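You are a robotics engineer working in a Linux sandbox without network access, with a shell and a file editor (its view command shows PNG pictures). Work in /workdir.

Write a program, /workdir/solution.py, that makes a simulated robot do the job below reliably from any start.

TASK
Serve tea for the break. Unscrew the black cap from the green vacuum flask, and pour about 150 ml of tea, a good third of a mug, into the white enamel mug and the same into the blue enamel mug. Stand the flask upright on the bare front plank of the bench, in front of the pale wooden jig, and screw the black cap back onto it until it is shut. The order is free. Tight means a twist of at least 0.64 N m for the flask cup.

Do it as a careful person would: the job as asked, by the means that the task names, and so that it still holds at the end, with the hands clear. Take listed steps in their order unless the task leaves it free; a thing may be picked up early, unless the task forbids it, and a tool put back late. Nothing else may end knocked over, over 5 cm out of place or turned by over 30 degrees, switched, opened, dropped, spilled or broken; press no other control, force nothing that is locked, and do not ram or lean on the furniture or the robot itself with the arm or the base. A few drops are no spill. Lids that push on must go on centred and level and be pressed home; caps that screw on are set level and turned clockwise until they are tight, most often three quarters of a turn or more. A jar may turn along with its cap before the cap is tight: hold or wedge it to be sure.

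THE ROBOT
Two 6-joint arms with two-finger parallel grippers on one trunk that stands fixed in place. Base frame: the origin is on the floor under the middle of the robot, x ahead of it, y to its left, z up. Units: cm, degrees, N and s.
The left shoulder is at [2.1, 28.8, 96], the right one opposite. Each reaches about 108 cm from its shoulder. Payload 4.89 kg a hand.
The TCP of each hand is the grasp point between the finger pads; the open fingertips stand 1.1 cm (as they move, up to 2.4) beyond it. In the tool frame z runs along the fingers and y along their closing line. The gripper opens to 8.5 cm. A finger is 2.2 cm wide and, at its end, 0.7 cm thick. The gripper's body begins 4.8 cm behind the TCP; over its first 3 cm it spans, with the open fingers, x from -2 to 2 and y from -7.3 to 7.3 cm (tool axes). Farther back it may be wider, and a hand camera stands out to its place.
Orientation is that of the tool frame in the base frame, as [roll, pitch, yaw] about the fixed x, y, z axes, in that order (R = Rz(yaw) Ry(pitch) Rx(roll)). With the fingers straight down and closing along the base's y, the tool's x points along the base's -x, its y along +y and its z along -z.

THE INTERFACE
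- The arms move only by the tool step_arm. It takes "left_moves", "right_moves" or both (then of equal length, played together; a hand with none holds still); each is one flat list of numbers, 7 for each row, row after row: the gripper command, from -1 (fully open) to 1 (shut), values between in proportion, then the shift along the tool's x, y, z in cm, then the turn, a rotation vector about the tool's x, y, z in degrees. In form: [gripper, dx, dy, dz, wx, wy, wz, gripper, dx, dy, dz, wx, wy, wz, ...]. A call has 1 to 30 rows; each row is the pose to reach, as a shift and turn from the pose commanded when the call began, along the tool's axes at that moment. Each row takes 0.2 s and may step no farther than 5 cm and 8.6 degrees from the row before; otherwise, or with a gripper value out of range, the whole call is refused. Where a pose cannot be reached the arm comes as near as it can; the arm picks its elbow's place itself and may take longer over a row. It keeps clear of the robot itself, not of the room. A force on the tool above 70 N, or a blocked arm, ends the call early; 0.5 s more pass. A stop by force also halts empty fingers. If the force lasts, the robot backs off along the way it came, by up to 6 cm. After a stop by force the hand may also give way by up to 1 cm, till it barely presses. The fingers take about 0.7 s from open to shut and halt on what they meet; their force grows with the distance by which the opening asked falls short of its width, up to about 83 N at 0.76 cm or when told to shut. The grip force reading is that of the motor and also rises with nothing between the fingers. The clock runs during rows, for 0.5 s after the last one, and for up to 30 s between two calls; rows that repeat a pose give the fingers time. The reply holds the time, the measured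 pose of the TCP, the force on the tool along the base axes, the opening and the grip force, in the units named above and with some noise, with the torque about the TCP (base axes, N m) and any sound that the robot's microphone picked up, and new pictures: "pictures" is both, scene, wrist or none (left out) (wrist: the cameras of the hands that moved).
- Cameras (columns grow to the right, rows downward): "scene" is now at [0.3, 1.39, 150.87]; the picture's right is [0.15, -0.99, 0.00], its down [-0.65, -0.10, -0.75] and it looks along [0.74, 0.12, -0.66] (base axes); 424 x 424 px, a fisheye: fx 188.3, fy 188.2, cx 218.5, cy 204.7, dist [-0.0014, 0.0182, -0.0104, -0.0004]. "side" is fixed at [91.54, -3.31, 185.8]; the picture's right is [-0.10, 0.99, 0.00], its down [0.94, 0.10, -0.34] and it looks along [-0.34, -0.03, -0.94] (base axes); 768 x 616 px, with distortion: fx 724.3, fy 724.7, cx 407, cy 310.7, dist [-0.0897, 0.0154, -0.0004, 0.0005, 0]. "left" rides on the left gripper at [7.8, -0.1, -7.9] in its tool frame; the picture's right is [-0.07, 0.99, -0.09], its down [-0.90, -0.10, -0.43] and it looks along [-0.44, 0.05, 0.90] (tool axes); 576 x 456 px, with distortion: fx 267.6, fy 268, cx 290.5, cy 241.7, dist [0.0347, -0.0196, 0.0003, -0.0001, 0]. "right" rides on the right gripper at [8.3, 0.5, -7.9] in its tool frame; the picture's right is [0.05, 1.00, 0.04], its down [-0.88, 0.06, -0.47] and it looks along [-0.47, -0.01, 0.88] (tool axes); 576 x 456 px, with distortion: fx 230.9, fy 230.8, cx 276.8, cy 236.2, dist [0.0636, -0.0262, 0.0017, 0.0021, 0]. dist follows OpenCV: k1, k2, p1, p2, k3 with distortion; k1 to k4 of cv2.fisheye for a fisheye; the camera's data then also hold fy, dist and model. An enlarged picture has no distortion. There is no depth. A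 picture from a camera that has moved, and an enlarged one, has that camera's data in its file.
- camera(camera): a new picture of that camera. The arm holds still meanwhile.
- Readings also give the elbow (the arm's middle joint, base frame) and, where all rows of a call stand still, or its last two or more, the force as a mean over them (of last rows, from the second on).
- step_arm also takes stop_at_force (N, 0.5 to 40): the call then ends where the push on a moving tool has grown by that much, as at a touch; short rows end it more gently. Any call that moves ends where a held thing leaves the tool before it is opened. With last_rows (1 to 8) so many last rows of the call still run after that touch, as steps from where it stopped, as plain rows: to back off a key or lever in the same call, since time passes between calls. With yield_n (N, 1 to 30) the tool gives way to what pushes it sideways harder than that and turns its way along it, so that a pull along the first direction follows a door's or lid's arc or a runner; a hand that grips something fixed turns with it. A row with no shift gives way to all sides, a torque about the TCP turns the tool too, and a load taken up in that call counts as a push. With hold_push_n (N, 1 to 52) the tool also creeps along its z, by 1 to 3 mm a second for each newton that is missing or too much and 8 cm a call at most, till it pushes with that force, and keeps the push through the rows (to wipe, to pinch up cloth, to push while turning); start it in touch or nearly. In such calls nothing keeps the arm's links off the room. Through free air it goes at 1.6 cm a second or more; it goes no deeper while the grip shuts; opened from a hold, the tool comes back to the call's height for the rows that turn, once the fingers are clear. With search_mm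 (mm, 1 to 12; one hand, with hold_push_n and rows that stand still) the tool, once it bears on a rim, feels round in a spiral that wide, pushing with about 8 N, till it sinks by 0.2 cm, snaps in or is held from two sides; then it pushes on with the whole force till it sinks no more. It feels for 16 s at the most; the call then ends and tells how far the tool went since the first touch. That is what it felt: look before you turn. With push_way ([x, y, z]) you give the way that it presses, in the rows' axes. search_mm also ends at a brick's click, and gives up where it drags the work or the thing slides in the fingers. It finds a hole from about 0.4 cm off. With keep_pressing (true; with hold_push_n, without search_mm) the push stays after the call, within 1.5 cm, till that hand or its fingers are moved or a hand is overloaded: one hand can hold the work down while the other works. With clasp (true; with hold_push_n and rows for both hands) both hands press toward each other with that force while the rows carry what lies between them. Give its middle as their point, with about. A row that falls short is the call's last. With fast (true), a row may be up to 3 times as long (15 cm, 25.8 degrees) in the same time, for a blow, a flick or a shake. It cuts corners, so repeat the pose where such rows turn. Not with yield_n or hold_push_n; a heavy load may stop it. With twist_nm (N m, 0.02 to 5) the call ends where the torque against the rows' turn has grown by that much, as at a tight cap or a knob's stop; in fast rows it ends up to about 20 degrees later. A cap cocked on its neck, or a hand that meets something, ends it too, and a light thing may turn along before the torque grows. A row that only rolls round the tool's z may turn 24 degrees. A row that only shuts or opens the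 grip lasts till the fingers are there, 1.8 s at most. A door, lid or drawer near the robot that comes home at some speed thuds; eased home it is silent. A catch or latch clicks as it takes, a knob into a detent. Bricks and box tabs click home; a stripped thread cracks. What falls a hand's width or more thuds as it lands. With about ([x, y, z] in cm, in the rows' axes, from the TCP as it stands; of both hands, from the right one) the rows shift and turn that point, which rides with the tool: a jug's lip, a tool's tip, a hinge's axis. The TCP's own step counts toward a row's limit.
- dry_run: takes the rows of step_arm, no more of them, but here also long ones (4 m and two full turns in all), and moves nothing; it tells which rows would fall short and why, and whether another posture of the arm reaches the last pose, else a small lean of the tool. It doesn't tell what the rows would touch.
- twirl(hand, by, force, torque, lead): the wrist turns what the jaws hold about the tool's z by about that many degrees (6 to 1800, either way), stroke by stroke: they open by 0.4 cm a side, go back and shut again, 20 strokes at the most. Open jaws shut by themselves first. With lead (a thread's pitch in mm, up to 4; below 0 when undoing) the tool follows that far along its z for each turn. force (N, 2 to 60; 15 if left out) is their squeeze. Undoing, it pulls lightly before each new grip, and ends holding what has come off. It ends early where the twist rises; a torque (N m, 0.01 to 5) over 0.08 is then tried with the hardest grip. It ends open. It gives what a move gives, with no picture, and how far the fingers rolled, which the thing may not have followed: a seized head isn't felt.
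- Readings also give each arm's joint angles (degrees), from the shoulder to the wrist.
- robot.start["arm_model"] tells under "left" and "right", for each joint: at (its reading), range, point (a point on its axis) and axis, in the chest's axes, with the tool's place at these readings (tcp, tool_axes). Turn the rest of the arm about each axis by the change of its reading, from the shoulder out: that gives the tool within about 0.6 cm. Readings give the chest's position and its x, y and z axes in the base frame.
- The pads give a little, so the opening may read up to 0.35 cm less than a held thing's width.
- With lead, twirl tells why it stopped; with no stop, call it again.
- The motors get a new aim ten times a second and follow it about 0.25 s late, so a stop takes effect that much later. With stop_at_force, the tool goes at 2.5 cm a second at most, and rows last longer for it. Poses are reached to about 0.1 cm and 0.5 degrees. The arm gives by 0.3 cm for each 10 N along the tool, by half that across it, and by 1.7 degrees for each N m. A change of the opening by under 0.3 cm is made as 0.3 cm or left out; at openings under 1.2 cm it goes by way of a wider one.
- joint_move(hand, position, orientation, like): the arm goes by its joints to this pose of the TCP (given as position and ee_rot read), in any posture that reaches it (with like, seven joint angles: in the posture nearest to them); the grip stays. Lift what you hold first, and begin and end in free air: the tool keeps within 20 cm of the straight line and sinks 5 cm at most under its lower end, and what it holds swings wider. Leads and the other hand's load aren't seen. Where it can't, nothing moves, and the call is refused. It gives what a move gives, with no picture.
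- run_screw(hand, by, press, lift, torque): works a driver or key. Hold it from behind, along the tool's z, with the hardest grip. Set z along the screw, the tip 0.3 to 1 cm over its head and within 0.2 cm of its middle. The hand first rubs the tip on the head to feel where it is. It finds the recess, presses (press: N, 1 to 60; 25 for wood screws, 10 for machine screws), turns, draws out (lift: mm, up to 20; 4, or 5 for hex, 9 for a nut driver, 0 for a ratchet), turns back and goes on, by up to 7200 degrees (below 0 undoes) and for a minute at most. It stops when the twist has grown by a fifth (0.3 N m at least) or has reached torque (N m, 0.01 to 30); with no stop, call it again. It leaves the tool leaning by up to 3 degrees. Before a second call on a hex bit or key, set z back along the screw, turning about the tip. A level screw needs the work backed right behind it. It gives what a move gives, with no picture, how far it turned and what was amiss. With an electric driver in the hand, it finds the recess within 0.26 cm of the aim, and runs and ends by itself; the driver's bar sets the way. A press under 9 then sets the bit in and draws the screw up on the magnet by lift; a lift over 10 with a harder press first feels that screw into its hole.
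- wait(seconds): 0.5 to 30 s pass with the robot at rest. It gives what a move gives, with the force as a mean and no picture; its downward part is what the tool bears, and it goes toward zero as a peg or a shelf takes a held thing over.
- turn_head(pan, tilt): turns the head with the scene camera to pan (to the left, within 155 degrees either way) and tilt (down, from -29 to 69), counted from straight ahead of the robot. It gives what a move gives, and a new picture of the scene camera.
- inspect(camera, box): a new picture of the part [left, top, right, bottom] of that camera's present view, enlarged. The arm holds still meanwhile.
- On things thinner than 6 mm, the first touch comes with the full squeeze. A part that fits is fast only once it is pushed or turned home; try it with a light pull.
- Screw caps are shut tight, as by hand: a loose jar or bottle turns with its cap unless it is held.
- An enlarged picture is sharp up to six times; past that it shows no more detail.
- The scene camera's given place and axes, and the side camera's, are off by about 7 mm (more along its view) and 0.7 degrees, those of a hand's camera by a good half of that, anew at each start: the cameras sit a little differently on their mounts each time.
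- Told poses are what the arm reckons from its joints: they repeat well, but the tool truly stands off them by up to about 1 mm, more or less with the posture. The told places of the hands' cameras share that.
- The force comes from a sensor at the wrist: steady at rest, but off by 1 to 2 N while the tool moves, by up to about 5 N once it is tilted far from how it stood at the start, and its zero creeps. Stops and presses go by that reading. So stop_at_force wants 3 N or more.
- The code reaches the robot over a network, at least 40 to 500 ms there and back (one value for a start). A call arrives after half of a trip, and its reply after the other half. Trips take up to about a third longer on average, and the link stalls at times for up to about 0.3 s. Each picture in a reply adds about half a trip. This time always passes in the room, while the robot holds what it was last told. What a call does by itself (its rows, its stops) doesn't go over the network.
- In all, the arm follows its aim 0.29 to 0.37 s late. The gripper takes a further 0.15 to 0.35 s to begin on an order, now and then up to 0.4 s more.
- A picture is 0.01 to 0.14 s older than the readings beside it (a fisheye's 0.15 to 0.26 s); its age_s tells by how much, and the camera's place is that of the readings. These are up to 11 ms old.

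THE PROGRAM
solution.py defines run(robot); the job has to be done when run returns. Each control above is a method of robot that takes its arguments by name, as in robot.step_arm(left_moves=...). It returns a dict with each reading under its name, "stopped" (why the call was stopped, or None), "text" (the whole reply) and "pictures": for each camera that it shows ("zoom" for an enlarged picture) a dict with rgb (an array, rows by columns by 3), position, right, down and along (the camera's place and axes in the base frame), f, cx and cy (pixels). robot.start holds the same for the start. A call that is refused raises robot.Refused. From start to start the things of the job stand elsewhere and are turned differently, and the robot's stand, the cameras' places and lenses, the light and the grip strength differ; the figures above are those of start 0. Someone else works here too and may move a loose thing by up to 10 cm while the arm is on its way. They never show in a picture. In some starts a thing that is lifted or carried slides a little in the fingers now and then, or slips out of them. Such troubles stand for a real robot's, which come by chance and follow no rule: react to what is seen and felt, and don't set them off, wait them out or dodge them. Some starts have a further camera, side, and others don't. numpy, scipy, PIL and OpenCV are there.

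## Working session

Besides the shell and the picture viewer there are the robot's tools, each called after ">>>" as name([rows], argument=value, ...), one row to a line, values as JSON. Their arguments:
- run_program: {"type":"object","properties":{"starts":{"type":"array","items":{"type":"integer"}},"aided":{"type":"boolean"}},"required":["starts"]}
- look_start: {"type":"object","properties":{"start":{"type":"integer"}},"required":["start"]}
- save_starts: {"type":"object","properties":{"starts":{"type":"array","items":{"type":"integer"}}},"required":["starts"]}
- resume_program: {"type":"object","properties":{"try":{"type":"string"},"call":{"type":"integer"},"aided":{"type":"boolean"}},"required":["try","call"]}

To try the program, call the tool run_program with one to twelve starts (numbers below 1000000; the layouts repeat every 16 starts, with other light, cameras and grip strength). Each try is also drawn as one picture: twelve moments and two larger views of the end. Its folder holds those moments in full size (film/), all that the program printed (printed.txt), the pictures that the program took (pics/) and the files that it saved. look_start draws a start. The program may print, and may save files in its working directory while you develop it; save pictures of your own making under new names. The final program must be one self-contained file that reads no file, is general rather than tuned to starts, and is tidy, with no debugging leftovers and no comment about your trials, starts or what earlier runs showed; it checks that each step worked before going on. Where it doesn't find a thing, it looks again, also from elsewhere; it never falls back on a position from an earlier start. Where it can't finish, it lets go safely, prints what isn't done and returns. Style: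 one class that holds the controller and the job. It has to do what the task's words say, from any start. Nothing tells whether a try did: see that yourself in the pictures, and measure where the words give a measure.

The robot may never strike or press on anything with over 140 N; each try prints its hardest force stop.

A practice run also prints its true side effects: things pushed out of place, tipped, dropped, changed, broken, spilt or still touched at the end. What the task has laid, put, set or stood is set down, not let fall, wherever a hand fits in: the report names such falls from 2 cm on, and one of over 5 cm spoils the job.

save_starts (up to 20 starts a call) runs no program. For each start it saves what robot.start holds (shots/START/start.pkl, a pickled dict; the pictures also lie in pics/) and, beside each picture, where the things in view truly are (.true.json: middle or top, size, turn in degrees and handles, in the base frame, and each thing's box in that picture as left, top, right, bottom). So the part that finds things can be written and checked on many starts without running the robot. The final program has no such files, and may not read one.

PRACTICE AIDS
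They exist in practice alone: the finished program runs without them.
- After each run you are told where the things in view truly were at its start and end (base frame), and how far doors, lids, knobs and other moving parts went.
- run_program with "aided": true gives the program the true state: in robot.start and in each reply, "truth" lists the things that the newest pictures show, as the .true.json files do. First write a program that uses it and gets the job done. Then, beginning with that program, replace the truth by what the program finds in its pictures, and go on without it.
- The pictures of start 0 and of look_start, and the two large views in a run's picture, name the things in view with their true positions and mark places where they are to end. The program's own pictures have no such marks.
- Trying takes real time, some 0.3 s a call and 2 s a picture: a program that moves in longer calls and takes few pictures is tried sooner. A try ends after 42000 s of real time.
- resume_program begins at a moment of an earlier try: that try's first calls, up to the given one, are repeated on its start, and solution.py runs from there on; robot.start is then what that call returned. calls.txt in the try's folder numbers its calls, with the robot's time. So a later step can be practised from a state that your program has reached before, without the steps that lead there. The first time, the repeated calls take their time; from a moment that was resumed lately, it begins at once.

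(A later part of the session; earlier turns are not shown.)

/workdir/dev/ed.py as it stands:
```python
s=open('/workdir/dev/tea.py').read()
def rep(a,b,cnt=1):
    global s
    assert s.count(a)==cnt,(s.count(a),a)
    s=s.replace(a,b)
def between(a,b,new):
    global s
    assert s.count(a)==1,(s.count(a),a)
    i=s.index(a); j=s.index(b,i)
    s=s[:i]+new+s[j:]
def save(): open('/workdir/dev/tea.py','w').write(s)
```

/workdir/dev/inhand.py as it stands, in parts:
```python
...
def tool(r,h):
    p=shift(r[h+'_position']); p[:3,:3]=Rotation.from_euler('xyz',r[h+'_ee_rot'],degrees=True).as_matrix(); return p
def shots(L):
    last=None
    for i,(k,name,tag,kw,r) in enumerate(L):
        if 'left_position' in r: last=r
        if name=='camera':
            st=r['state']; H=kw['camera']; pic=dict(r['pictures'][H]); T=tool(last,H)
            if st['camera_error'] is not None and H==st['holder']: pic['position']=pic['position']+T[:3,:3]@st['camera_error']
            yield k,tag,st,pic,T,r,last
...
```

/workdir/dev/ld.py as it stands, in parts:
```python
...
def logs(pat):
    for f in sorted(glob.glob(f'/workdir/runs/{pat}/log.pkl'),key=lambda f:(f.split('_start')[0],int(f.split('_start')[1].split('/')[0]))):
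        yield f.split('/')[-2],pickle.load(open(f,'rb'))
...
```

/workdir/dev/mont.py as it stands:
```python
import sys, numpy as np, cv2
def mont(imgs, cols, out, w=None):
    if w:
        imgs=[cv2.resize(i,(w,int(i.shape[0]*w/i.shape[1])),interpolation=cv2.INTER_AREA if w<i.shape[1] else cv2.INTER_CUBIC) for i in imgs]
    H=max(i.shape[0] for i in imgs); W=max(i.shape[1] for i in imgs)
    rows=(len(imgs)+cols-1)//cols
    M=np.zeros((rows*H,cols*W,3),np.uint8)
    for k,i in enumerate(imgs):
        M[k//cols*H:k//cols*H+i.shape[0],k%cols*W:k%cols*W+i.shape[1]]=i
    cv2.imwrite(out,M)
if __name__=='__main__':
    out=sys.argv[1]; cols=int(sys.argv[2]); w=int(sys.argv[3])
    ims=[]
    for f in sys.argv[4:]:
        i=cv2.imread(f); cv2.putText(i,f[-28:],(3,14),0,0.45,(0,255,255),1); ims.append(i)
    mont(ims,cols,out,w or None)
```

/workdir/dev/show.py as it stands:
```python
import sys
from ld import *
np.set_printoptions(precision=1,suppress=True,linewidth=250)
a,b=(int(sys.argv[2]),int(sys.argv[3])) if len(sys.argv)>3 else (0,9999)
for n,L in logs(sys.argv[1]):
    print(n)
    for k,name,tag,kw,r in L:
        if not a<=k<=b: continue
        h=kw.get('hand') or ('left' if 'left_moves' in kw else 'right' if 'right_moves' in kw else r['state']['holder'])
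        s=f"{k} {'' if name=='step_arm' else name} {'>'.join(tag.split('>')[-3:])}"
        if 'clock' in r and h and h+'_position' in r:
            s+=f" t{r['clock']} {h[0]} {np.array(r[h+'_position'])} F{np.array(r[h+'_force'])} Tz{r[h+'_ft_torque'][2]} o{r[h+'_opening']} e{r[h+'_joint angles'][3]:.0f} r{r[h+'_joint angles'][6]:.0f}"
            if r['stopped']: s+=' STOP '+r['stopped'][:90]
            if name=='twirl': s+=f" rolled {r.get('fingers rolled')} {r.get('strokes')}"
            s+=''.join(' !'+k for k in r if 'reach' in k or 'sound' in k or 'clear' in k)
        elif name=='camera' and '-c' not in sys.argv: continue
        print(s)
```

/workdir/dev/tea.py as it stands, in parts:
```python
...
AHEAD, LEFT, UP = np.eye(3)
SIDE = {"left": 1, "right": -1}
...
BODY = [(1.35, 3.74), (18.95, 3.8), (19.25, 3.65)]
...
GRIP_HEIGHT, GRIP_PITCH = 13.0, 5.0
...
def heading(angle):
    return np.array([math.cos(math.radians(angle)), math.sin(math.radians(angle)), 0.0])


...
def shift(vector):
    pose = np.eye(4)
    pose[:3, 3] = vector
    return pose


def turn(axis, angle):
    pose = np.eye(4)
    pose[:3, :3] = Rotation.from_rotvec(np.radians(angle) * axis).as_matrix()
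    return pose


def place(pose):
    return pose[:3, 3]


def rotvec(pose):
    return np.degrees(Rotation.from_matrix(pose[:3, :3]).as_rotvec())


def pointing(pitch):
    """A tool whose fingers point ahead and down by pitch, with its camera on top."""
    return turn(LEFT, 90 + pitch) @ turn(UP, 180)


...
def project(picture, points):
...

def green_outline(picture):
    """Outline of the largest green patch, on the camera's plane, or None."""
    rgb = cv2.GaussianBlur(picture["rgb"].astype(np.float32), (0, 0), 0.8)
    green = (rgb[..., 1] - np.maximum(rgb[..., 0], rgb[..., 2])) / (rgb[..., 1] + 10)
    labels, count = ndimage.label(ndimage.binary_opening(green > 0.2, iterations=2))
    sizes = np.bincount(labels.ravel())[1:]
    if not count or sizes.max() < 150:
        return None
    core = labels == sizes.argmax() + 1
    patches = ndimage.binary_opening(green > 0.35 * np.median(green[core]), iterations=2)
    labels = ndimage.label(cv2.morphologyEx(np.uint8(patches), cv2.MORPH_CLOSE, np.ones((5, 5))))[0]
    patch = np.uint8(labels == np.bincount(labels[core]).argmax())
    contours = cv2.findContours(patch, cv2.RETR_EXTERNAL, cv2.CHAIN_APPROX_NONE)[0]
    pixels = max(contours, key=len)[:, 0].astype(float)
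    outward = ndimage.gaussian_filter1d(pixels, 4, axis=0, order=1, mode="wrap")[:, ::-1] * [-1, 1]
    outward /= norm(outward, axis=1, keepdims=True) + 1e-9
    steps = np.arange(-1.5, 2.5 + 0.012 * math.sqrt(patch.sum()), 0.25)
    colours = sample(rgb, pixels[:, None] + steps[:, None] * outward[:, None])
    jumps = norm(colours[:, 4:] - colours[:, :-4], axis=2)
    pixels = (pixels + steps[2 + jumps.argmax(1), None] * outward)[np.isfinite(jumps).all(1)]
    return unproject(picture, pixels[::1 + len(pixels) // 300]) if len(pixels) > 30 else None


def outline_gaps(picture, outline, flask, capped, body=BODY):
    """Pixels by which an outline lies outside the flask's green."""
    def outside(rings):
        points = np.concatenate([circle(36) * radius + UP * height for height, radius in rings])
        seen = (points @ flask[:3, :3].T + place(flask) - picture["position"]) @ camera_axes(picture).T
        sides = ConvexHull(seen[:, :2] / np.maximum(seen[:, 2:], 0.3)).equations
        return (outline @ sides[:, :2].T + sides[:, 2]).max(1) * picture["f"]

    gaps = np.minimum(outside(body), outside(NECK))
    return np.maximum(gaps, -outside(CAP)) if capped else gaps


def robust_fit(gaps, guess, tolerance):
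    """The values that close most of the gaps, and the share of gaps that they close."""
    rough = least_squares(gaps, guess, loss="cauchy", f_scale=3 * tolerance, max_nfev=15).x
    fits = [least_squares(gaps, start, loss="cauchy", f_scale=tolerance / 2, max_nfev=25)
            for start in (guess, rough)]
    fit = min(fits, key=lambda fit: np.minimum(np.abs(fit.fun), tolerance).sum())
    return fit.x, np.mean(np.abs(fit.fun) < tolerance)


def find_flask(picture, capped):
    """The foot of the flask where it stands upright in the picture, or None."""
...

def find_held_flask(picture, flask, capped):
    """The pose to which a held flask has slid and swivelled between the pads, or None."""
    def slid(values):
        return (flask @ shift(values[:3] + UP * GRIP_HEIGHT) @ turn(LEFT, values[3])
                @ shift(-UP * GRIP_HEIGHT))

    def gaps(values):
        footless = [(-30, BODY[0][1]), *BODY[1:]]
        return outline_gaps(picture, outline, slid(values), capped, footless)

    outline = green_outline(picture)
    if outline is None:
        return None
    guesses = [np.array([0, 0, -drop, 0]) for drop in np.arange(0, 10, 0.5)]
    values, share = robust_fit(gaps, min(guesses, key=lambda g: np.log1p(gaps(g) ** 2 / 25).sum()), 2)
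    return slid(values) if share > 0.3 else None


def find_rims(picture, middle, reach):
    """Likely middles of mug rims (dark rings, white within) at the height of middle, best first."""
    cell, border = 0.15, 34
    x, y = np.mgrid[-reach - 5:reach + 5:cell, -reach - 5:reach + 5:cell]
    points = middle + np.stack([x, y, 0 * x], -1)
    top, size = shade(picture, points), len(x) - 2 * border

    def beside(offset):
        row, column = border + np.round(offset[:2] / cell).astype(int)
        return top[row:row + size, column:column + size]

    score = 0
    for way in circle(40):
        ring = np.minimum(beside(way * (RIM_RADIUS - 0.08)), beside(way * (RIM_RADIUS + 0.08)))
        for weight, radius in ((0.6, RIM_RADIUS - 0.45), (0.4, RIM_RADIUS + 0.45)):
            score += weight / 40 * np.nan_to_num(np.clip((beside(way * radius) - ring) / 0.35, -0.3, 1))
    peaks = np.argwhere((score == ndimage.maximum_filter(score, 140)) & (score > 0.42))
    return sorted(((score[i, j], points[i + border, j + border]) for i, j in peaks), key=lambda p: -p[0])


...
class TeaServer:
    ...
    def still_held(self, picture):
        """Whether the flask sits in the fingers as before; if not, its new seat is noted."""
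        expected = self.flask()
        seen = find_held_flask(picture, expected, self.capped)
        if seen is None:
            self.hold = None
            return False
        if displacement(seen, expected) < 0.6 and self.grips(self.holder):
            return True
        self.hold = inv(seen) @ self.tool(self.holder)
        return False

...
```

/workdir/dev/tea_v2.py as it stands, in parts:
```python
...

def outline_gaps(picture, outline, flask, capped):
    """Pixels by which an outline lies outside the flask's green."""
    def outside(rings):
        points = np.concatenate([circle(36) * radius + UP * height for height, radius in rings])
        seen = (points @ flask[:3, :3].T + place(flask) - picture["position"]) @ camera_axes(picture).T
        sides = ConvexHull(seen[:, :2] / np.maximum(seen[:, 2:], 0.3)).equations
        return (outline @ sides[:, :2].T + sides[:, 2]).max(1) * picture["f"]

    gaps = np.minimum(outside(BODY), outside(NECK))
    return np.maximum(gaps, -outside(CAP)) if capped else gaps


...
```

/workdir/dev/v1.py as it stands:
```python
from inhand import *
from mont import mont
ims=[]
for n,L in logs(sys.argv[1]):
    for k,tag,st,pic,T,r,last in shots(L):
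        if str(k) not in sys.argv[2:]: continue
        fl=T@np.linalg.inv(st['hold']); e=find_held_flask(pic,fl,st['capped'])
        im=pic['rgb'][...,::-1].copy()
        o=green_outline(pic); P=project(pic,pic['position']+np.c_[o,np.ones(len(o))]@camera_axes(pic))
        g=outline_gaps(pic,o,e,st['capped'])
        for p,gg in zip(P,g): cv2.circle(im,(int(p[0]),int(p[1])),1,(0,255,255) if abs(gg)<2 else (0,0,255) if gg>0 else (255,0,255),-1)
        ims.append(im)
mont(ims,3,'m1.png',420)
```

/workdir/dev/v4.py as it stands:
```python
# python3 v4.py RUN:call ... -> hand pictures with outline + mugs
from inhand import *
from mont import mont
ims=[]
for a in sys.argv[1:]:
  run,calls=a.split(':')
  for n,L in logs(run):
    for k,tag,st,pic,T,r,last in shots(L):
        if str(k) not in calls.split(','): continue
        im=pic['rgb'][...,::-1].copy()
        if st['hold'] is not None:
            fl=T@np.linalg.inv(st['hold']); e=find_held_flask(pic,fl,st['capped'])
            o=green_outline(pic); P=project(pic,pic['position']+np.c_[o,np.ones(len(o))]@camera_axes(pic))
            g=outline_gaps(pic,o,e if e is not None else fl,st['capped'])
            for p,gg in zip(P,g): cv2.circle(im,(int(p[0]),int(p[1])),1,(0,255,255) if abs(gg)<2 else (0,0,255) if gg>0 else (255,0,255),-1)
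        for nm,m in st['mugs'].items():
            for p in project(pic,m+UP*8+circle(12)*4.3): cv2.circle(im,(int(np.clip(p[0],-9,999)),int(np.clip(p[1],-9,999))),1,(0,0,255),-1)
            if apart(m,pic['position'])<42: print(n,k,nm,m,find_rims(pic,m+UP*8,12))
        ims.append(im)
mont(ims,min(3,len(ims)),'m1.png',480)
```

View /workdir/dev/m1.png

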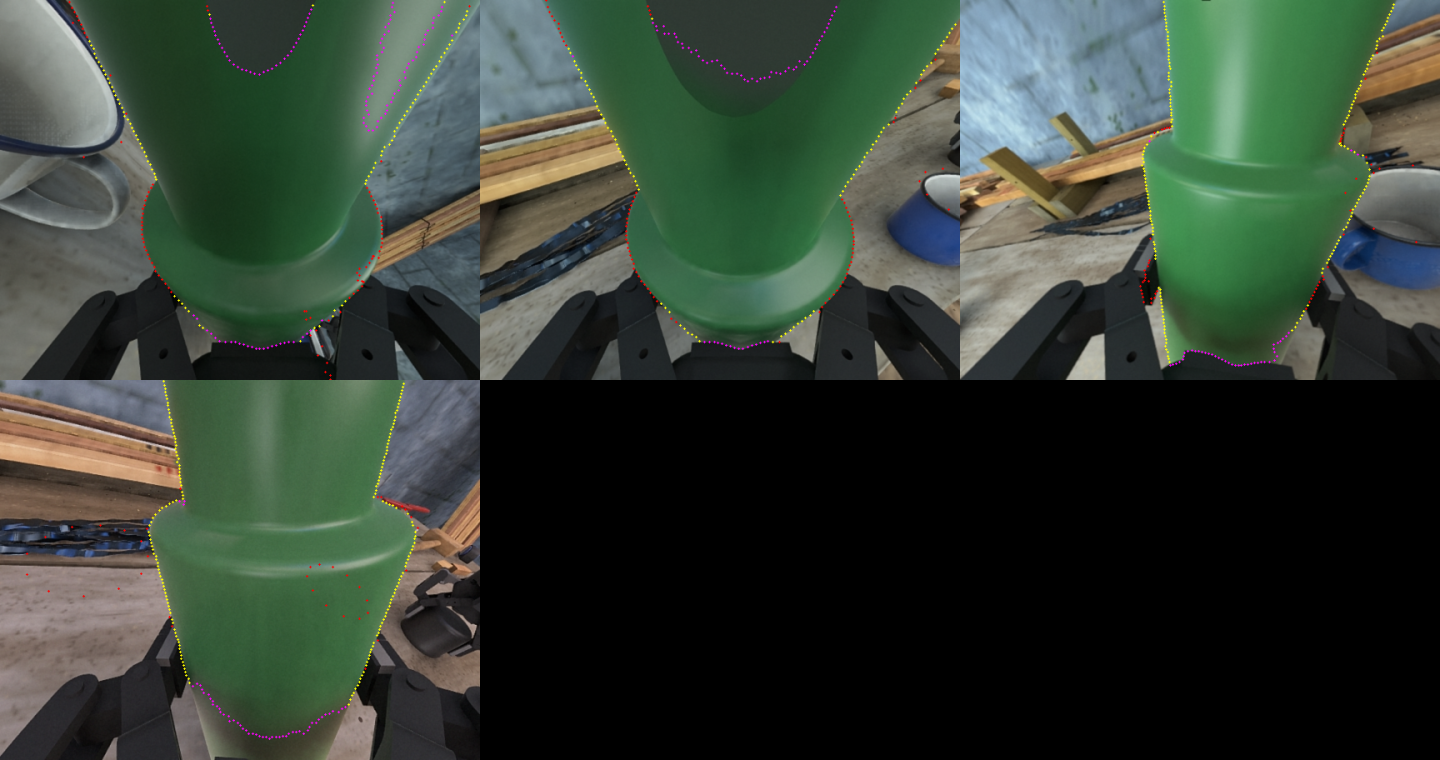

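```bash
cd /workdir/dev && cat ld.py; cat > c1.py <<'E'
from inhand import *
import glob,pickle
rows=[]
for f in sorted(glob.glob('/workdir/shots/*/start.pkl'),key=lambda f:int(f.split('/')[-2])):
    S=pickle.load(open(f,'rb'))
    for h in SIDE:
        p=S['pictures'][h]; T=tool(S,h); I=inv(T)
        pos=place(I@shift(p['position'])); al=I[:3,:3]@p['along']; rt=I[:3,:3]@p['right']
        Hh,W=p['rgb'].shape[:2]
        rows.append([int(f.split('/')[-2]),*pos,math.degrees(math.asin(-al[0])),math.degrees(math.asin(al[1])),math.degrees(math.asin(rt[0])),W,Hh,p['f'],math.degrees(math.atan(W/2/p['f'])),math.degrees(math.atan(Hh/2/p['f']))])
A=np.array(rows); np.set_printoptions(precision=1)
for q in (0,5,50,95,100): print(np.percentile(A,q,axis=0)[1:])
for n,L in logs('016_*'):
    for k,tag,st,p,T,r,last in shots(L):
        I=inv(T); pos=place(I@shift(p['position'])); al=I[:3,:3]@p['along'];Hh,W=p['rgb'].shape[:2]
        print(n,pos,al,W,Hh,p['f'],round(math.degrees(math.atan(W/2/p['f']))),L[-1][4]['state']['camera_error']); break
E
python3 c1.py
```

```text
import pickle,glob,sys,numpy as np,cv2
from base import heading,UP
def logs(pat):
    for f in sorted(glob.glob(f'/workdir/runs/{pat}/log.pkl'),key=lambda f:(f.split('_start')[0],int(f.split('_start')[1].split('/')[0]))):
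        yield f.split('/')[-2],pickle.load(open(f,'rb'))
def truth(r):
    T=r['truth']
    f=[t for t in T if t['name']=='vacuum flask'][0]; zb=f['centre'][2]-12.65
    F=np.array([*f['centre'][:2],zb])
    mugs=sorted([np.array([*t['centre'][:2],t['foot_top_z'][0]])-1.6*heading(t['yaw']) for t in T if 'mug' in t['name']],key=lambda m:m[1])
    B=[t for t in T if 'bench' in t['name']]
    return F,mugs,B[0] if B else None
[  7.5  -0.6  -8.4  21.4  -4.1  -5.4 576.  456.  198.   45.1  38.4]
[  7.6  -0.5  -8.4  21.6  -3.5  -5.  576.  456.  205.   47.1  40.5]
[  8.   -0.1  -8.   25.2  -0.2   0.6 576.  456.  235.9  50.7  44. ]
[  8.5   0.4  -7.7  30.    3.3   5.2 576.  456.  267.4  54.6  48. ]
[  8.6   0.6  -7.7  30.1   3.7   6.4 576.  456.  287.4  55.5  49. ]
016_start32 [ 8.4 -0.2 -8.3] [-0.4 -0.   0.9] 576 456 226.4 52 [-0.4 -0.3 -0.1]
016_start34 [ 8.3  0.4 -7.8] [-0.4 -0.   0.9] 576 456 214.6 53 [ 0.2 -0.1  0.4]
016_start40 [ 7.7 -0.3 -8.1] [-0.5 -0.   0.9] 576 456 215.8 53 [ 0.2  0.3 -1. ]
016_start44 [ 7.6 -0.3 -8.1] [-0.5 -0.   0.9] 576 456 247.4 49 [-0.1 -0.3  0.3]
016_start45 [ 7.7 -0.3 -7.8] [-0.4  0.   0.9] 576 456 241.6 50 [-0.5  0.3 -0.4]
016_start46 [ 7.8  0.3 -8.2] [-0.4  0.   0.9] 576 456 251.9 49 [-0.3 -0.1 -0. ]
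016_start47 [ 7.6 -0.4 -8.3] [-0.4 -0.1  0.9] 576 456 247.1 49 [-0.3 -0.1  0.7]
016_start48 [ 8.  -0.2 -8.4] [-0.5 -0.   0.9] 576 456 224.9 52 [ 0.3 -0.   0.1]
016_start49 [ 7.8  0.5 -8.2] [-0.4  0.1  0.9] 576 456 221.3 52 [ 0.3  0.2 -0.1]
016_start50 [ 8.4 -0.4 -8.2] [-0.4  0.1  0.9] 576 456 254.7 49 [-0.1 -0.2 -0.4]
016_start51 [ 8.2 -0.4 -7.7] [-0.4  0.1  0.9] 576 456 213.4 53 [ 0.3  0.8 -0.7]
016_start52 [ 7.7 -0.6 -8.2] [-0.5 -0.1  0.9] 576 456 235.0 51 [ 0.  -0.3  0.2]
```

```bash
cd /workdir/dev && python3 - <<'E'
from inhand import *
for n,L in logs('016_start32'):
    for k,tag,st,pic,T,r,last in shots(L):
        f=[t for t in r.get('truth',[]) if t['name']=='vacuum flask']
        if st['hold'] is not None and k<72 and f: print(k,tag.split('>')[-3:-1],place(st['hold']),place(inv(T)@shift(f[0]['centre'])),f[0]['tilt'],place(inv(T)@shift(pic['position'])), {a:f[0][a] for a in f[0] if a in('size',)})
E
python3 v4.py 016_start32:26,29,58 016_start48:26,29,61 >/dev/null
```

```text
29 ['carry', 'guide'] [ 0.02  0.   12.99] [-0.38  0.03 -0.03] 0 [ 8.08 -0.4  -8.41] {'size': [7.6, 7.6, 25.3]}
31 ['carry', 'guide'] [ 0.02  0.   12.99] [-0.46 -0.03 -0.06] 0 [ 8.07 -0.41 -8.39] {'size': [7.6, 7.6, 25.3]}
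34 ['present', 'bring'] [ 0.02  0.   12.99] [-0.44 -0.06 -0.02] 0 [ 8.07 -0.41 -8.38] {'size': [7.6, 7.6, 25.3]}
58 ['carry', 'guide'] [ 0.02  0.   12.99] [-0.42  0.01 -0.01] 0 [ 8.07 -0.44 -8.4 ] {'size': [7.6, 7.6, 25.3]}
60 ['carry', 'guide'] [ 0.02  0.   12.99] [-0.46 -0.03 -0.03] 0 [ 8.07 -0.42 -8.41] {'size': [7.6, 7.6, 25.3]}
62 ['lean', 'guide'] [ 0.02  0.   12.99] [-0.45  0.01  0.03] 25 [ 8.06 -0.4  -8.38] {'size': [7.6, 7.6, 25.3]}
64 ['lean', 'guide'] [ 0.02  0.   12.99] [-0.81 -0.01 -0.17] 66 [ 8.07 -0.42 -8.41] {'size': [7.6, 7.6, 25.3]}
66 ['lean', 'guide'] [ 0.39  0.   15.19] [-1.27  0.    0.07] 2 [ 8.07 -0.44 -8.42] {'size': [7.6, 7.6, 25.3]}
68 ['carry', 'guide'] [ 0.39  0.   15.19] [-1.22 -0.08  0.13] 2 [ 8.07 -0.43 -8.4 ] {'size': [7.6, 7.6, 25.3]}
70 ['carry', 'guide'] [ 0.25  0.   13.81] [-1.33 -0.01  0.11] 0 [ 8.08 -0.42 -8.39] {'size': [7.6, 7.6, 25.3]}
```

View /workdir/dev/m1.png

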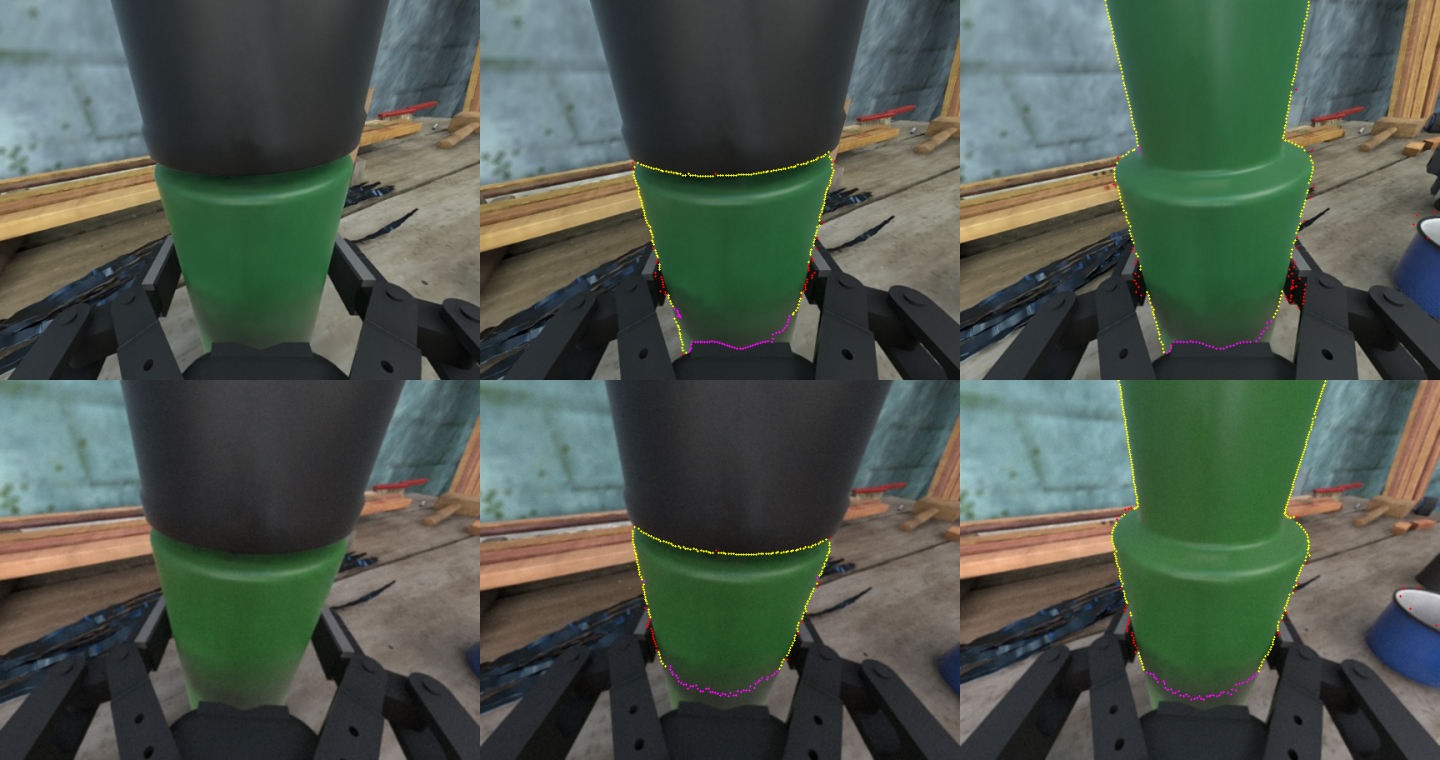

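```bash
cd /workdir/dev && python3 - <<'E'
from ed import *
between("def find_held_flask(","def find_rims(",'''def find_held_flask(picture, tool, capped):
    """The pose of a flask between the pads, where it may have slid and swivelled, or None."""
    def seated(values):
        x, y, height, swivel = values
        return (tool @ inv(pointing(GRIP_PITCH)) @ shift([x, y, 0]) @ turn(LEFT, swivel)
                @ shift(-UP * height))

    def gaps(values):
        footless = [(-30, BODY[0][1]), *BODY[1:]]
        return outline_gaps(picture, outline, seated(values), capped, footless)

    outline = green_outline(picture)
    if outline is None:
        return None
    values = np.zeros(4)
    for swivels in (range(-30, 31, 5), [0]):
        guesses = [(*values[:2], height, values[3] + swivel)
                   for height in np.arange(10, 20, 0.4) for swivel in swivels]
        guess = min(guesses, key=lambda guess: np.log1p(gaps(guess) ** 2 / 25).sum())
        values, share = robust_fit(gaps, guess, 2)
    return seated(values) if share > 0.3 else None


''')
rep("seen = find_held_flask(picture, expected, self.capped)","seen = find_held_flask(picture, self.tool(self.holder), self.capped)")
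save()
E
sed -i 's/find_held_flask(pic,fl,/find_held_flask(pic,T,/' inhand.py v4.py v1.py
cat > v3.py <<'E'
from inhand import *
from multiprocessing import Pool
import time
def job(a):
    n,k,pic,T,c,capped=a; t=time.process_time()
    e=find_held_flask(pic,T,capped); N=inv(T@inv(pointing(5)))
    if e is None: return n,k,np.full(6,9.)
    return n,k,np.r_[place(N@e@shift(UP*12.65))-place(N@shift(c)),rotvec(N@e)[1],place(N@shift(c))[2],time.process_time()-t]
J=[]
for pat in sys.argv[1:]:
  for n,L in logs(pat):
    for k,tag,st,pic,T,r,last in shots(L):
        f=[t for t in r.get('truth',[]) if t['name']=='vacuum flask']
        if st['hold'] is None or not f or (n=='016_start46' and k>46): continue
        J.append((n,k,pic,T,f[0]['centre'],st['capped']))
with Pool(2) as p: O=p.map(job,J)
for n in sorted({o[0] for o in O}):
    A=np.array([o[2] for o in O if o[0]==n]); K=[o[1] for o in O if o[0]==n]
    ch=[f"{K[i]}:{A[i,3]-A[i-1,3]:.0f}°/{A[i,4]-A[i-1,4]:.1f}" for i in range(1,len(A)) if abs(A[i,3]-A[i-1,3])>2.5 or abs(A[i,4]-A[i-1,4])>0.3]
    print(n,len(A),np.abs(A[:,:3]).max(0),f'{A[:,5].mean():.2f}s',' '.join(ch))
E
time python3 v3.py '016_*' '010_*'
```

```text
010_start32 6 [0.08 0.05 0.09] 0.33s 
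010_start33 28 [0.13 0.15 0.09] 0.32s 66:-1°/-1.3 84:1°/1.3
010_start34 6 [0.07 0.16 0.1 ] 0.34s 
010_start35 23 [0.12 0.13 0.11] 0.35s 
010_start36 25 [0.16 0.14 0.11] 0.33s 
010_start37 27 [0.07 0.11 0.14] 0.32s 47:-0°/1.9 66:-0°/-0.3
010_start38 31 [0.18 0.3  0.35] 0.32s 
010_start39 23 [0.07 0.13 0.09] 0.33s 
010_start40 15 [0.16 0.19 0.13] 0.45s 
010_start41 23 [0.09 0.15 0.07] 0.33s 
010_start42 22 [0.14 0.18 0.1 ] 0.35s 
010_start43 30 [0.12 0.09 0.18] 0.33s 
016_start32 23 [0.53 0.11 1.31] 0.38s 64:-14°/-0.3 66:-2°/-0.5 157:24°/-0.1
016_start34 28 [0.16 0.19 0.16] 0.32s 81:-2°/-0.3 99:3°/0.5
016_start40 43 [0.19 0.12 0.16] 0.35s 31:-0°/-0.5 38:0°/-0.7 56:1°/1.2 58:-1°/-0.4 95:-2°/-0.3 113:3°/1.0 121:-0°/-0.4 127:-3°/-0.4 129:-1°/-0.4 145:5°/1.2
016_start44 23 [0.18 0.12 0.23] 0.33s 
016_start45 35 [0.14 0.12 0.27] 0.37s 57:-5°/-0.4 64:-1°/-0.3 75:7°/0.7 81:-1°/-0.3 95:-3°/-0.4 111:3°/0.9
016_start46 3 [0.13 0.04 0.07] 0.44s 
016_start47 47 [0.11 0.21 0.2 ] 0.32s 
016_start48 6 [0.09 0.17 0.09] 0.39s 
016_start49 22 [0.11 0.18 0.11] 0.35s 
016_start50 23 [0.12 0.1  0.08] 0.35s 
016_start51 23 [0.14 0.12 0.13] 0.33s 
016_start52 43 [0.19 0.14 0.12] 0.32s 
real	1m42.456s
user	3m14.264s
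sys	0m5.189s
```

```bash
cd /workdir/dev && python3 - <<'E'
from inhand import *
for n,L in logs('016_start32'):
    for k,tag,st,pic,T,r,last in shots(L):
        f=[t for t in r.get('truth',[]) if t['name']=='vacuum flask']
        if st['hold'] is None or not f or k<62: continue
        e=find_held_flask(pic,T,st['capped']); N=inv(T@inv(pointing(5)))
        print(k,place(N@e@shift(UP*12.65))-place(N@shift(f[0]['centre'])),rotvec(N@e)[1].round(1),end='; ')
E
cat > r1.py <<'E'
# dataset of hand pictures with true mugs
from inhand import *
import pickle
D=[]
for pat in ('008_*','009_*','010_*','016_*'):
  for n,L in logs(pat):
    M=None
    for k,name,tag,kw,r in L:
        ms=[t for t in r.get('truth',[]) if 'mug' in t['name']]
        if len(ms)==2: M=sorted([np.array([*t['centre'][:2],t['foot_top_z'][0]])-1.6*heading(t['yaw']) for t in ms],key=lambda m:m[1]); break
    try:
      for k,tag,st,pic,T,r,last in shots(L):
        if n=='016_start46' and k>46: break
        if 'calibrate' in tag: continue
        tilt=0 if st['hold'] is None else math.degrees(math.acos(min(1,(T@inv(st['hold']))[2,2])))
        if tilt>35 or ('bring' in tag and 'carry' not in tag): continue
        if any(np.abs(T-d[4]).max()<0.3 for d in D if d[0]==n): continue
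        D.append((n,k,tag,pic,T,tilt,M,st['camera_error'] is not None))
    except KeyError as e: print(n,e)
print(len(D)); pickle.dump(D,open('rims.pkl','wb'))
E
python3 r1.py
```

```text
62 [0.05 0.06 0.08] 0.1; 64 [0.03 0.11 0.17] -14.3; 66 [ 0.42  0.01 -1.07] -16.7; 68 [ 0.07 -0.08  0.04] -17.0; 70 [ 0.49 -0.02 -1.09] -17.0; 72 [ 0.13 -0.01  0.08] -17.0; 74 [ 0.34 -0.05 -1.08] -16.6; 77 [ 0.07 -0.08  0.14] -17.0; 79 [ 0.06 -0.03  0.11] -17.0; 81 [ 0.45 -0.01 -1.11] -16.9; 84 [ 0.52 -0.05 -1.2 ] -16.9; 86 [ 0.06 -0.1   0.09] -17.0; 88 [ 0.52 -0.03 -1.13] -17.0; 90 [ 0.48 -0.06 -1.05] -16.9; 93 [ 0.44 -0.07 -1.14] -17.0; 95 [ 0.53 -0.05 -1.31] -16.8; 98 [ 0.43 -0.01 -1.1 ] -17.1; 157 [0.2  0.02 0.43] 7.1; 008_start0 'state'
008_start1 'state'
008_start2 'state'
008_start5 'state'
008_start6 'state'
008_start7 'state'
008_start8 'state'
008_start10 'state'
008_start11 'state'
008_start12 'state'
008_start13 'state'
008_start17 'state'
425
```

```bash
cd /workdir/dev && python3 - <<'E'
from ed import *
rep('''        footless = [(-30, BODY[0][1]), *BODY[1:]]
        return outline_gaps(picture, outline, seated(values), capped, footless)

    outline = green_outline(picture)
    if outline is None:
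        return None
    values = np.zeros(4)
''','''        return outline_gaps(picture, outline, seated(values), capped)

    outline = green_outline(picture, last_row=project(picture, place(tool))[1] + 15)
    if outline is None:
        return None
    values = np.zeros(4)
''')
rep("def outline_gaps(picture, outline, flask, capped, body=BODY):","def outline_gaps(picture, outline, flask, capped):")
rep("outside(body)","outside(BODY)")
rep("def green_outline(picture):","def green_outline(picture, last_row=math.inf):")
rep("    pixels = (pixels + steps[2 + jumps.argmax(1), None] * outward)[np.isfinite(jumps).all(1)]\n",
"    pixels += steps[2 + jumps.argmax(1), None] * outward\n    pixels = pixels[np.isfinite(jumps).all(1) & (pixels[:, 1] < last_row)]\n")
save()
E
sed -i 's/print(n,len(A),np.abs(A\[:,:3\]).max(0),/print(n[4:],len(A),np.abs(A[:,:4]).max(0),/' v3.py; time python3 v3.py '016_*' '010_*' | cut -c1-150
```

```text
start32 6 [0.08 0.05 0.08 0.6 ] 0.32s 
start33 28 [0.13 0.15 0.09 1.54] 0.29s 66:-1°/-1.3 84:-0°/1.3
start34 6 [0.07 0.16 0.11 0.39] 0.32s 
start35 23 [0.13 0.14 0.11 1.67] 0.33s 
start36 25 [0.16 0.14 0.07 1.45] 0.30s 
start37 27 [0.12 0.12 0.16 0.86] 0.30s 47:-0°/1.9 66:-0°/-0.3
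start38 31 [0.18 0.3  0.35 0.93] 0.29s 
start39 23 [0.07 0.13 0.09 1.49] 0.30s 
start40 15 [0.42 0.18 0.13 2.2 ] 0.32s 
start41 23 [0.12 0.16 0.08 0.96] 0.31s 
start42 22 [0.12 0.18 0.1  1.09] 0.31s 
start43 30 [0.15 0.09 0.18 0.64] 0.29s 
start32 23 [ 9.    9.    9.   21.56] 1.11s 64:9°/9.4 66:-25°/-10.3 90:25°/10.3 93:-25°/-10.3 157:37°/-0.1
start34 28 [0.14 0.19 0.17 2.75] 0.32s 81:-2°/-0.3 99:3°/0.5
start40 43 [0.23 0.12 0.21 4.18] 0.31s 31:-1°/-0.5 38:1°/-0.7 56:1°/1.2 58:-2°/-0.4 95:-2°/-0.3 113:3°/1.0 121:0°/-0.4 127:-3°/-0.4 129:-1°/-0.4 145:5
start44 23 [0.19 0.12 0.25 1.2 ] 0.31s 
start45 35 [0.23 0.12 0.28 5.94] 0.34s 57:-3°/-0.4 64:-1°/-0.3 75:7°/0.7 81:-0°/-0.3 95:-1°/-0.4 111:3°/0.9
start46 3 [0.12 0.04 0.06 0.66] 0.44s 
start47 47 [0.12 0.21 0.21 0.94] 0.28s 
start48 6 [0.07 0.17 0.09 0.91] 0.32s 
start49 22 [0.14 0.18 0.11 1.61] 0.30s 
start50 23 [0.21 0.1  0.13 1.4 ] 0.30s 
start51 23 [0.17 0.13 0.13 1.68] 0.27s 
start52 43 [0.15 0.15 0.14 2.04] 0.29s 
real	1m31.917s
user	2m55.318s
sys	0m4.224s
```

```bash
cd /workdir/dev && python3 - <<'E'
from ed import *
rep('''        return outline_gaps(picture, outline, seated(values), capped)

    outline = green_outline(picture, last_row=project(picture, place(tool))[1] + 15)
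''','''        footless = [(-30, BODY[0][1]), *BODY[1:]]
        return np.maximum(outline_gaps(picture, outline, seated(values), capped, footless), -4)

    outline = green_outline(picture)
''')
rep("def outline_gaps(picture, outline, flask, capped):","def outline_gaps(picture, outline, flask, capped, body=BODY):")
rep("outside(BODY)","outside(body)")
rep("def green_outline(picture, last_row=math.inf):","def green_outline(picture):")
rep("    pixels += steps[2 + jumps.argmax(1), None] * outward\n    pixels = pixels[np.isfinite(jumps).all(1) & (pixels[:, 1] < last_row)]\n","    pixels = (pixels + steps[2 + jumps.argmax(1), None] * outward)[np.isfinite(jumps).all(1)]\n")
rep("key=lambda fit: np.minimum(np.abs(fit.fun), tolerance).sum())","key=lambda fit: fit.cost)")
rep("np.log1p(gaps(guess) ** 2 / 25)","np.log1p(gaps(guess) ** 2 / 9)")
save()
E
time python3 v3.py '016_*' '010_*' | cut -c1-110
```

```text
start32 6 [0.06 0.05 0.08 0.37] 0.29s 
start33 28 [9. 9. 9. 9.] 1.24s 50:9°/9.3 66:-9°/-10.8 84:0°/1.3
start34 6 [0.07 0.16 0.09 0.41] 0.32s 
start35 23 [ 0.32  0.13  1.83 16.5 ] 0.30s 103:-17°/-0.0 105:18°/-0.0
start36 25 [0.19 0.14 0.14 1.69] 0.30s 
start37 27 [0.07 0.11 0.15 0.64] 0.30s 47:-0°/1.9 66:-0°/-0.3
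start38 31 [9.   9.   9.34 9.  ] 0.84s 89:9°/9.3 103:-9°/-9.2
start39 23 [0.08 0.13 0.1  1.44] 0.30s 
start40 15 [0.21 0.19 0.07 0.7 ] 0.33s 
start41 23 [0.06 0.15 0.08 0.82] 0.28s 
start42 22 [9. 9. 9. 9.] 0.71s 48:9°/9.3 50:-9°/-9.4
start43 30 [0.13 0.09 0.18 0.25] 0.28s 
start32 23 [ 9.    9.    9.   17.12] 1.85s 64:-16°/-0.3 66:-1°/-0.5 88:26°/10.3 95:-26°/-10.3 157:26°/10.2
start34 28 [0.15 0.19 0.16 2.46] 0.31s 81:-2°/-0.3 99:3°/0.5
start40 43 [ 0.21  0.14  1.58 12.52] 0.31s 31:-0°/-0.5 38:-0°/-0.7 56:1°/1.2 58:-1°/-0.4 95:-2°/-0.3 113:3°/1.
start44 23 [0.18 0.12 0.13 0.9 ] 0.30s 
start45 35 [9.  9.  9.  9.2] 1.08s 31:9°/9.5 34:-9°/-9.5 57:-5°/-0.4 61:13°/9.9 64:-15°/-10.2 75:7°/0.7 81:-1°
start46 3 [0.11 0.04 0.06 0.71] 0.38s 
start47 47 [0.12 0.2  0.21 0.95] 0.28s 
start48 6 [0.12 0.17 0.05 0.42] 0.35s 
start49 22 [0.17 0.18 0.12 1.97] 0.28s 
start50 23 [0.15 0.1  0.08 1.1 ] 0.31s 
start51 23 [0.15 0.12 0.13 1.42] 0.29s 
start52 43 [0.16 0.15 0.11 1.79] 0.28s 
real	1m31.111s
user	2m53.006s
sys	0m4.292s
```

```bash
cd /workdir/dev && python3 - <<'E'
from ed import *
between("def robust_fit(","def find_flask(",'''def robust_fit(gaps, guess, tolerance):
    """The values that close most of the gaps, and the share of gaps that they close."""
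    values = least_squares(gaps, guess, loss="cauchy", f_scale=3 * tolerance, max_nfev=15).x
    fit = least_squares(gaps, values, loss="cauchy", f_scale=tolerance / 2, max_nfev=25)
    return fit.x, np.mean(np.abs(fit.fun) < tolerance)


''')
between("    def gaps(values):\n        footless","def find_rims(",'''    def gaps(values):
        footless = [(-30, BODY[0][1]), *BODY[1:]]
        return outline_gaps(picture, outline, seated(values), capped, footless)

    outline = green_outline(picture)
    if outline is None:
        return None
    guesses = [(0, 0, height, swivel) for height in np.arange(10, 20, 0.5) for swivel in range(-32, 33, 4)]
    guesses.sort(key=lambda guess: np.log1p(gaps(guess) ** 2 / 25).sum())
    fits = [least_squares(gaps, guess, loss="cauchy", max_nfev=25) for guess in guesses[:6]]
    # Shadows and fingers may cut into the green, but nothing adds to it.
    fit = max(fits, key=lambda fit: np.sum(np.abs(fit.fun) < 2) - np.sum(fit.fun > 2))
    return seated(fit.x) if np.mean(np.abs(fit.fun) < 2) > 0.25 else None


''')
save()
E
time python3 v3.py '016_*' '010_*' | cut -c1-90
```

```text
start32 6 [0.08 0.05 0.09 0.44] 0.46s 
start33 28 [0.13 0.15 0.09 1.88] 0.42s 66:-1°/-1.3 84:1°/1.3
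start34 6 [0.07 0.16 0.1  0.38] 0.46s 
start35 23 [0.12 0.13 0.11 1.43] 0.42s 
start36 25 [0.16 0.14 0.11 1.49] 0.44s 
start37 27 [0.07 0.11 0.14 0.75] 0.45s 47:-0°/1.9 66:-0°/-0.3
start38 31 [0.15 0.3  0.3  1.33] 0.45s 
start39 23 [0.07 0.13 0.09 1.29] 0.43s 
start40 15 [0.16 0.19 0.13 0.46] 0.51s 
start41 23 [0.09 0.15 0.07 0.9 ] 0.44s 
start42 22 [0.14 0.18 0.1  0.84] 0.45s 
start43 30 [0.12 0.09 0.18 0.35] 0.42s 
start32 23 [ 0.48  0.11  1.05 17.2 ] 0.44s 64:-16°/-0.3 66:-1°/-0.5 157:24°/-0.1
start34 28 [0.16 0.19 0.16 2.59] 0.40s 81:-2°/-0.3 99:3°/0.5
start40 43 [0.19 0.12 0.16 4.43] 0.41s 31:-0°/-0.5 38:0°/-0.7 56:1°/1.2 58:-1°/-0.4 95:-2°
start44 23 [0.18 0.12 0.23 0.97] 0.39s 
start45 35 [0.14 0.12 0.27 6.62] 0.44s 57:-5°/-0.4 64:-1°/-0.3 75:7°/0.7 81:-1°/-0.3 95:-3
start46 3 [0.13 0.04 0.07 0.49] 0.53s 
start47 47 [0.11 0.21 0.2  0.99] 0.39s 
start48 6 [0.08 0.17 0.09 0.83] 0.46s 
start49 22 [0.11 0.18 0.11 1.27] 0.41s 
start50 23 [0.12 0.1  0.12 0.89] 0.40s 
start51 23 [0.14 0.12 0.13 1.4 ] 0.39s 
start52 43 [0.19 0.14 0.12 1.64] 0.39s 
real	2m7.254s
user	4m2.066s
sys	0m5.304s
```

```bash
cd /workdir/dev && python3 show.py 010_start32 36 42 | cut -c1-170; python3 show.py 010_start34 36 43 | cut -c1-170; python3 show.py 016_start44 90 93 | cut -c1-170; python3 show.py 016_start44 54 57 | cut -c1-100;  grep -o "flask cup middle [^;]*" ../runs/010_start3[24]/*.txt | head
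```

```text
010_start32
36  attempt>uncap>move t46.3 r [ 80.1  -8.1 105.6] F[ 0.  -0.1  1.1] Tz0.0 o8.51 e34 r42
37  attempt>uncap>probe t49.4 r [80.1 -8.1 99.7] F[0.1 0.4 0.9] Tz0.01 o8.51 e44 r42
38  uncap>unscrew>set_grip t51.3 r [80.1 -8.1 99.7] F[-0.2  0.7  1. ] Tz0.01 o7.29 e44 r42
39 twirl attempt>uncap>unscrew t75.1 r [ 80.   -8.  100.7] F[ 0.2 -0.3  0.5] Tz0.0 o7.2 e44 r-147 STOP it has come off its thread and is still held rolled -370.0 3
40  rest_cap>raise_capper>move t77.8 r [ 79.9  -8.  107.7] F[-0.5 -0.4  0.6] Tz0.0 o7.2 e31 r-147
41  uncap>rest_cap>move t83.9 r [ 79.5 -58.  107.6] F[0.1 0.2 0.2] Tz0.02 o7.2 e52 r-133
42  uncap>rest_cap>move t86.0 r [ 79.4 -58.   96.2] F[ 0.6  0.4 -0.7] Tz0.01 o1.56 e66 r-133 STOP stopped in row 7 (right hand): the held thing left the tool; the command
010_start34
36  attempt>uncap>move t51.7 r [ 79.5  -5.9 106.2] F[-0.8  0.5  0.4] Tz0.0 o8.52 e32 r43
37  attempt>uncap>probe t54.9 r [ 79.5  -5.9 100.2] F[-0.2  0.4  0.8] Tz0.01 o8.52 e43 r43
38  uncap>unscrew>set_grip t57.2 r [ 79.5  -5.9 100.2] F[-1.7 -2.5  3. ] Tz0.0 o7.24 e43 r43
39 twirl attempt>uncap>unscrew t117.3 r [ 78.9  -5.8 101.3] F[-0.8  0.1 -0.2] Tz-0.02 o7.2 e42 r-146 STOP it has come off its thread and is still held rolled -730.0 5
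40  rest_cap>raise_capper>move t120.0 r [ 78.9  -5.8 108.1] F[-0.2  0.4 -0.8] Tz-0.02 o7.2 e28 r-146
41  uncap>rest_cap>move t124.5 r [ 79.6 -42.  107.9] F[-0.3  0.9  0.3] Tz-0.01 o5.53 e56 r-120 STOP stopped in row 19 (right hand): the held thing left the tool; the comm
42  attempt>clear_capper>set_grip t126.7 r [ 79.6 -42.  107.9] F[-0.6  0.4  0.3] Tz0.0 o8.52 e56 r-120
43  clear_capper>raise_capper>move t127.8 r [ 79.6 -42.  108. ] F[-0.3  0.4  0.2] Tz-0.01 o8.52 e56 r-120
016_start44
90  bring>lower>probe t159.2 l [76.4 -0.  89.9] F[-1.3 -4.4 -7.1] Tz0.66 o7.2 e90 r-0 STOP stopped in row 4 (left hand): the force on the tool changed by as much as was a
92  recap>seat_cap>move t162.8 r [ 77.4 -20.9 101.3] F[ 1.  -0.1 -0.7] Tz0.0 o0.0 e63 r-104 STOP stopped in row 13 (right hand): the held thing left the tool; the command
93  attempt>clear_capper>set_grip t165.2 r [ 77.4 -20.9 101.2] F[ 0.9 -0.2 -0.6] Tz0.01 o8.52 e63 r-104
016_start44
54  uncap>rest_cap>move t112.9 r [ 78.4 -40.   82.5] F[ 0.4  0.2 -0.5] Tz0.02 o7.36 e81 r-119
55  rest_cap>lower>probe t114.6 r [ 78.3 -40.   80.1] F[ 0.2  0.5 -0.7] Tz0.02 o7.36 e82 r-119
56  rest_cap>lower>probe t116.6 r [ 78.4 -40.   79.6] F[0.9 0.5 1.1] Tz0.03 o7.36 e82 r-119 STOP sto
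57  face_mug>carry>guide t118.0 l [76.5 -0.  91.2] F[ -1.7  -4.  -10.2] Tz0.61 o7.28 e90 r-0
```

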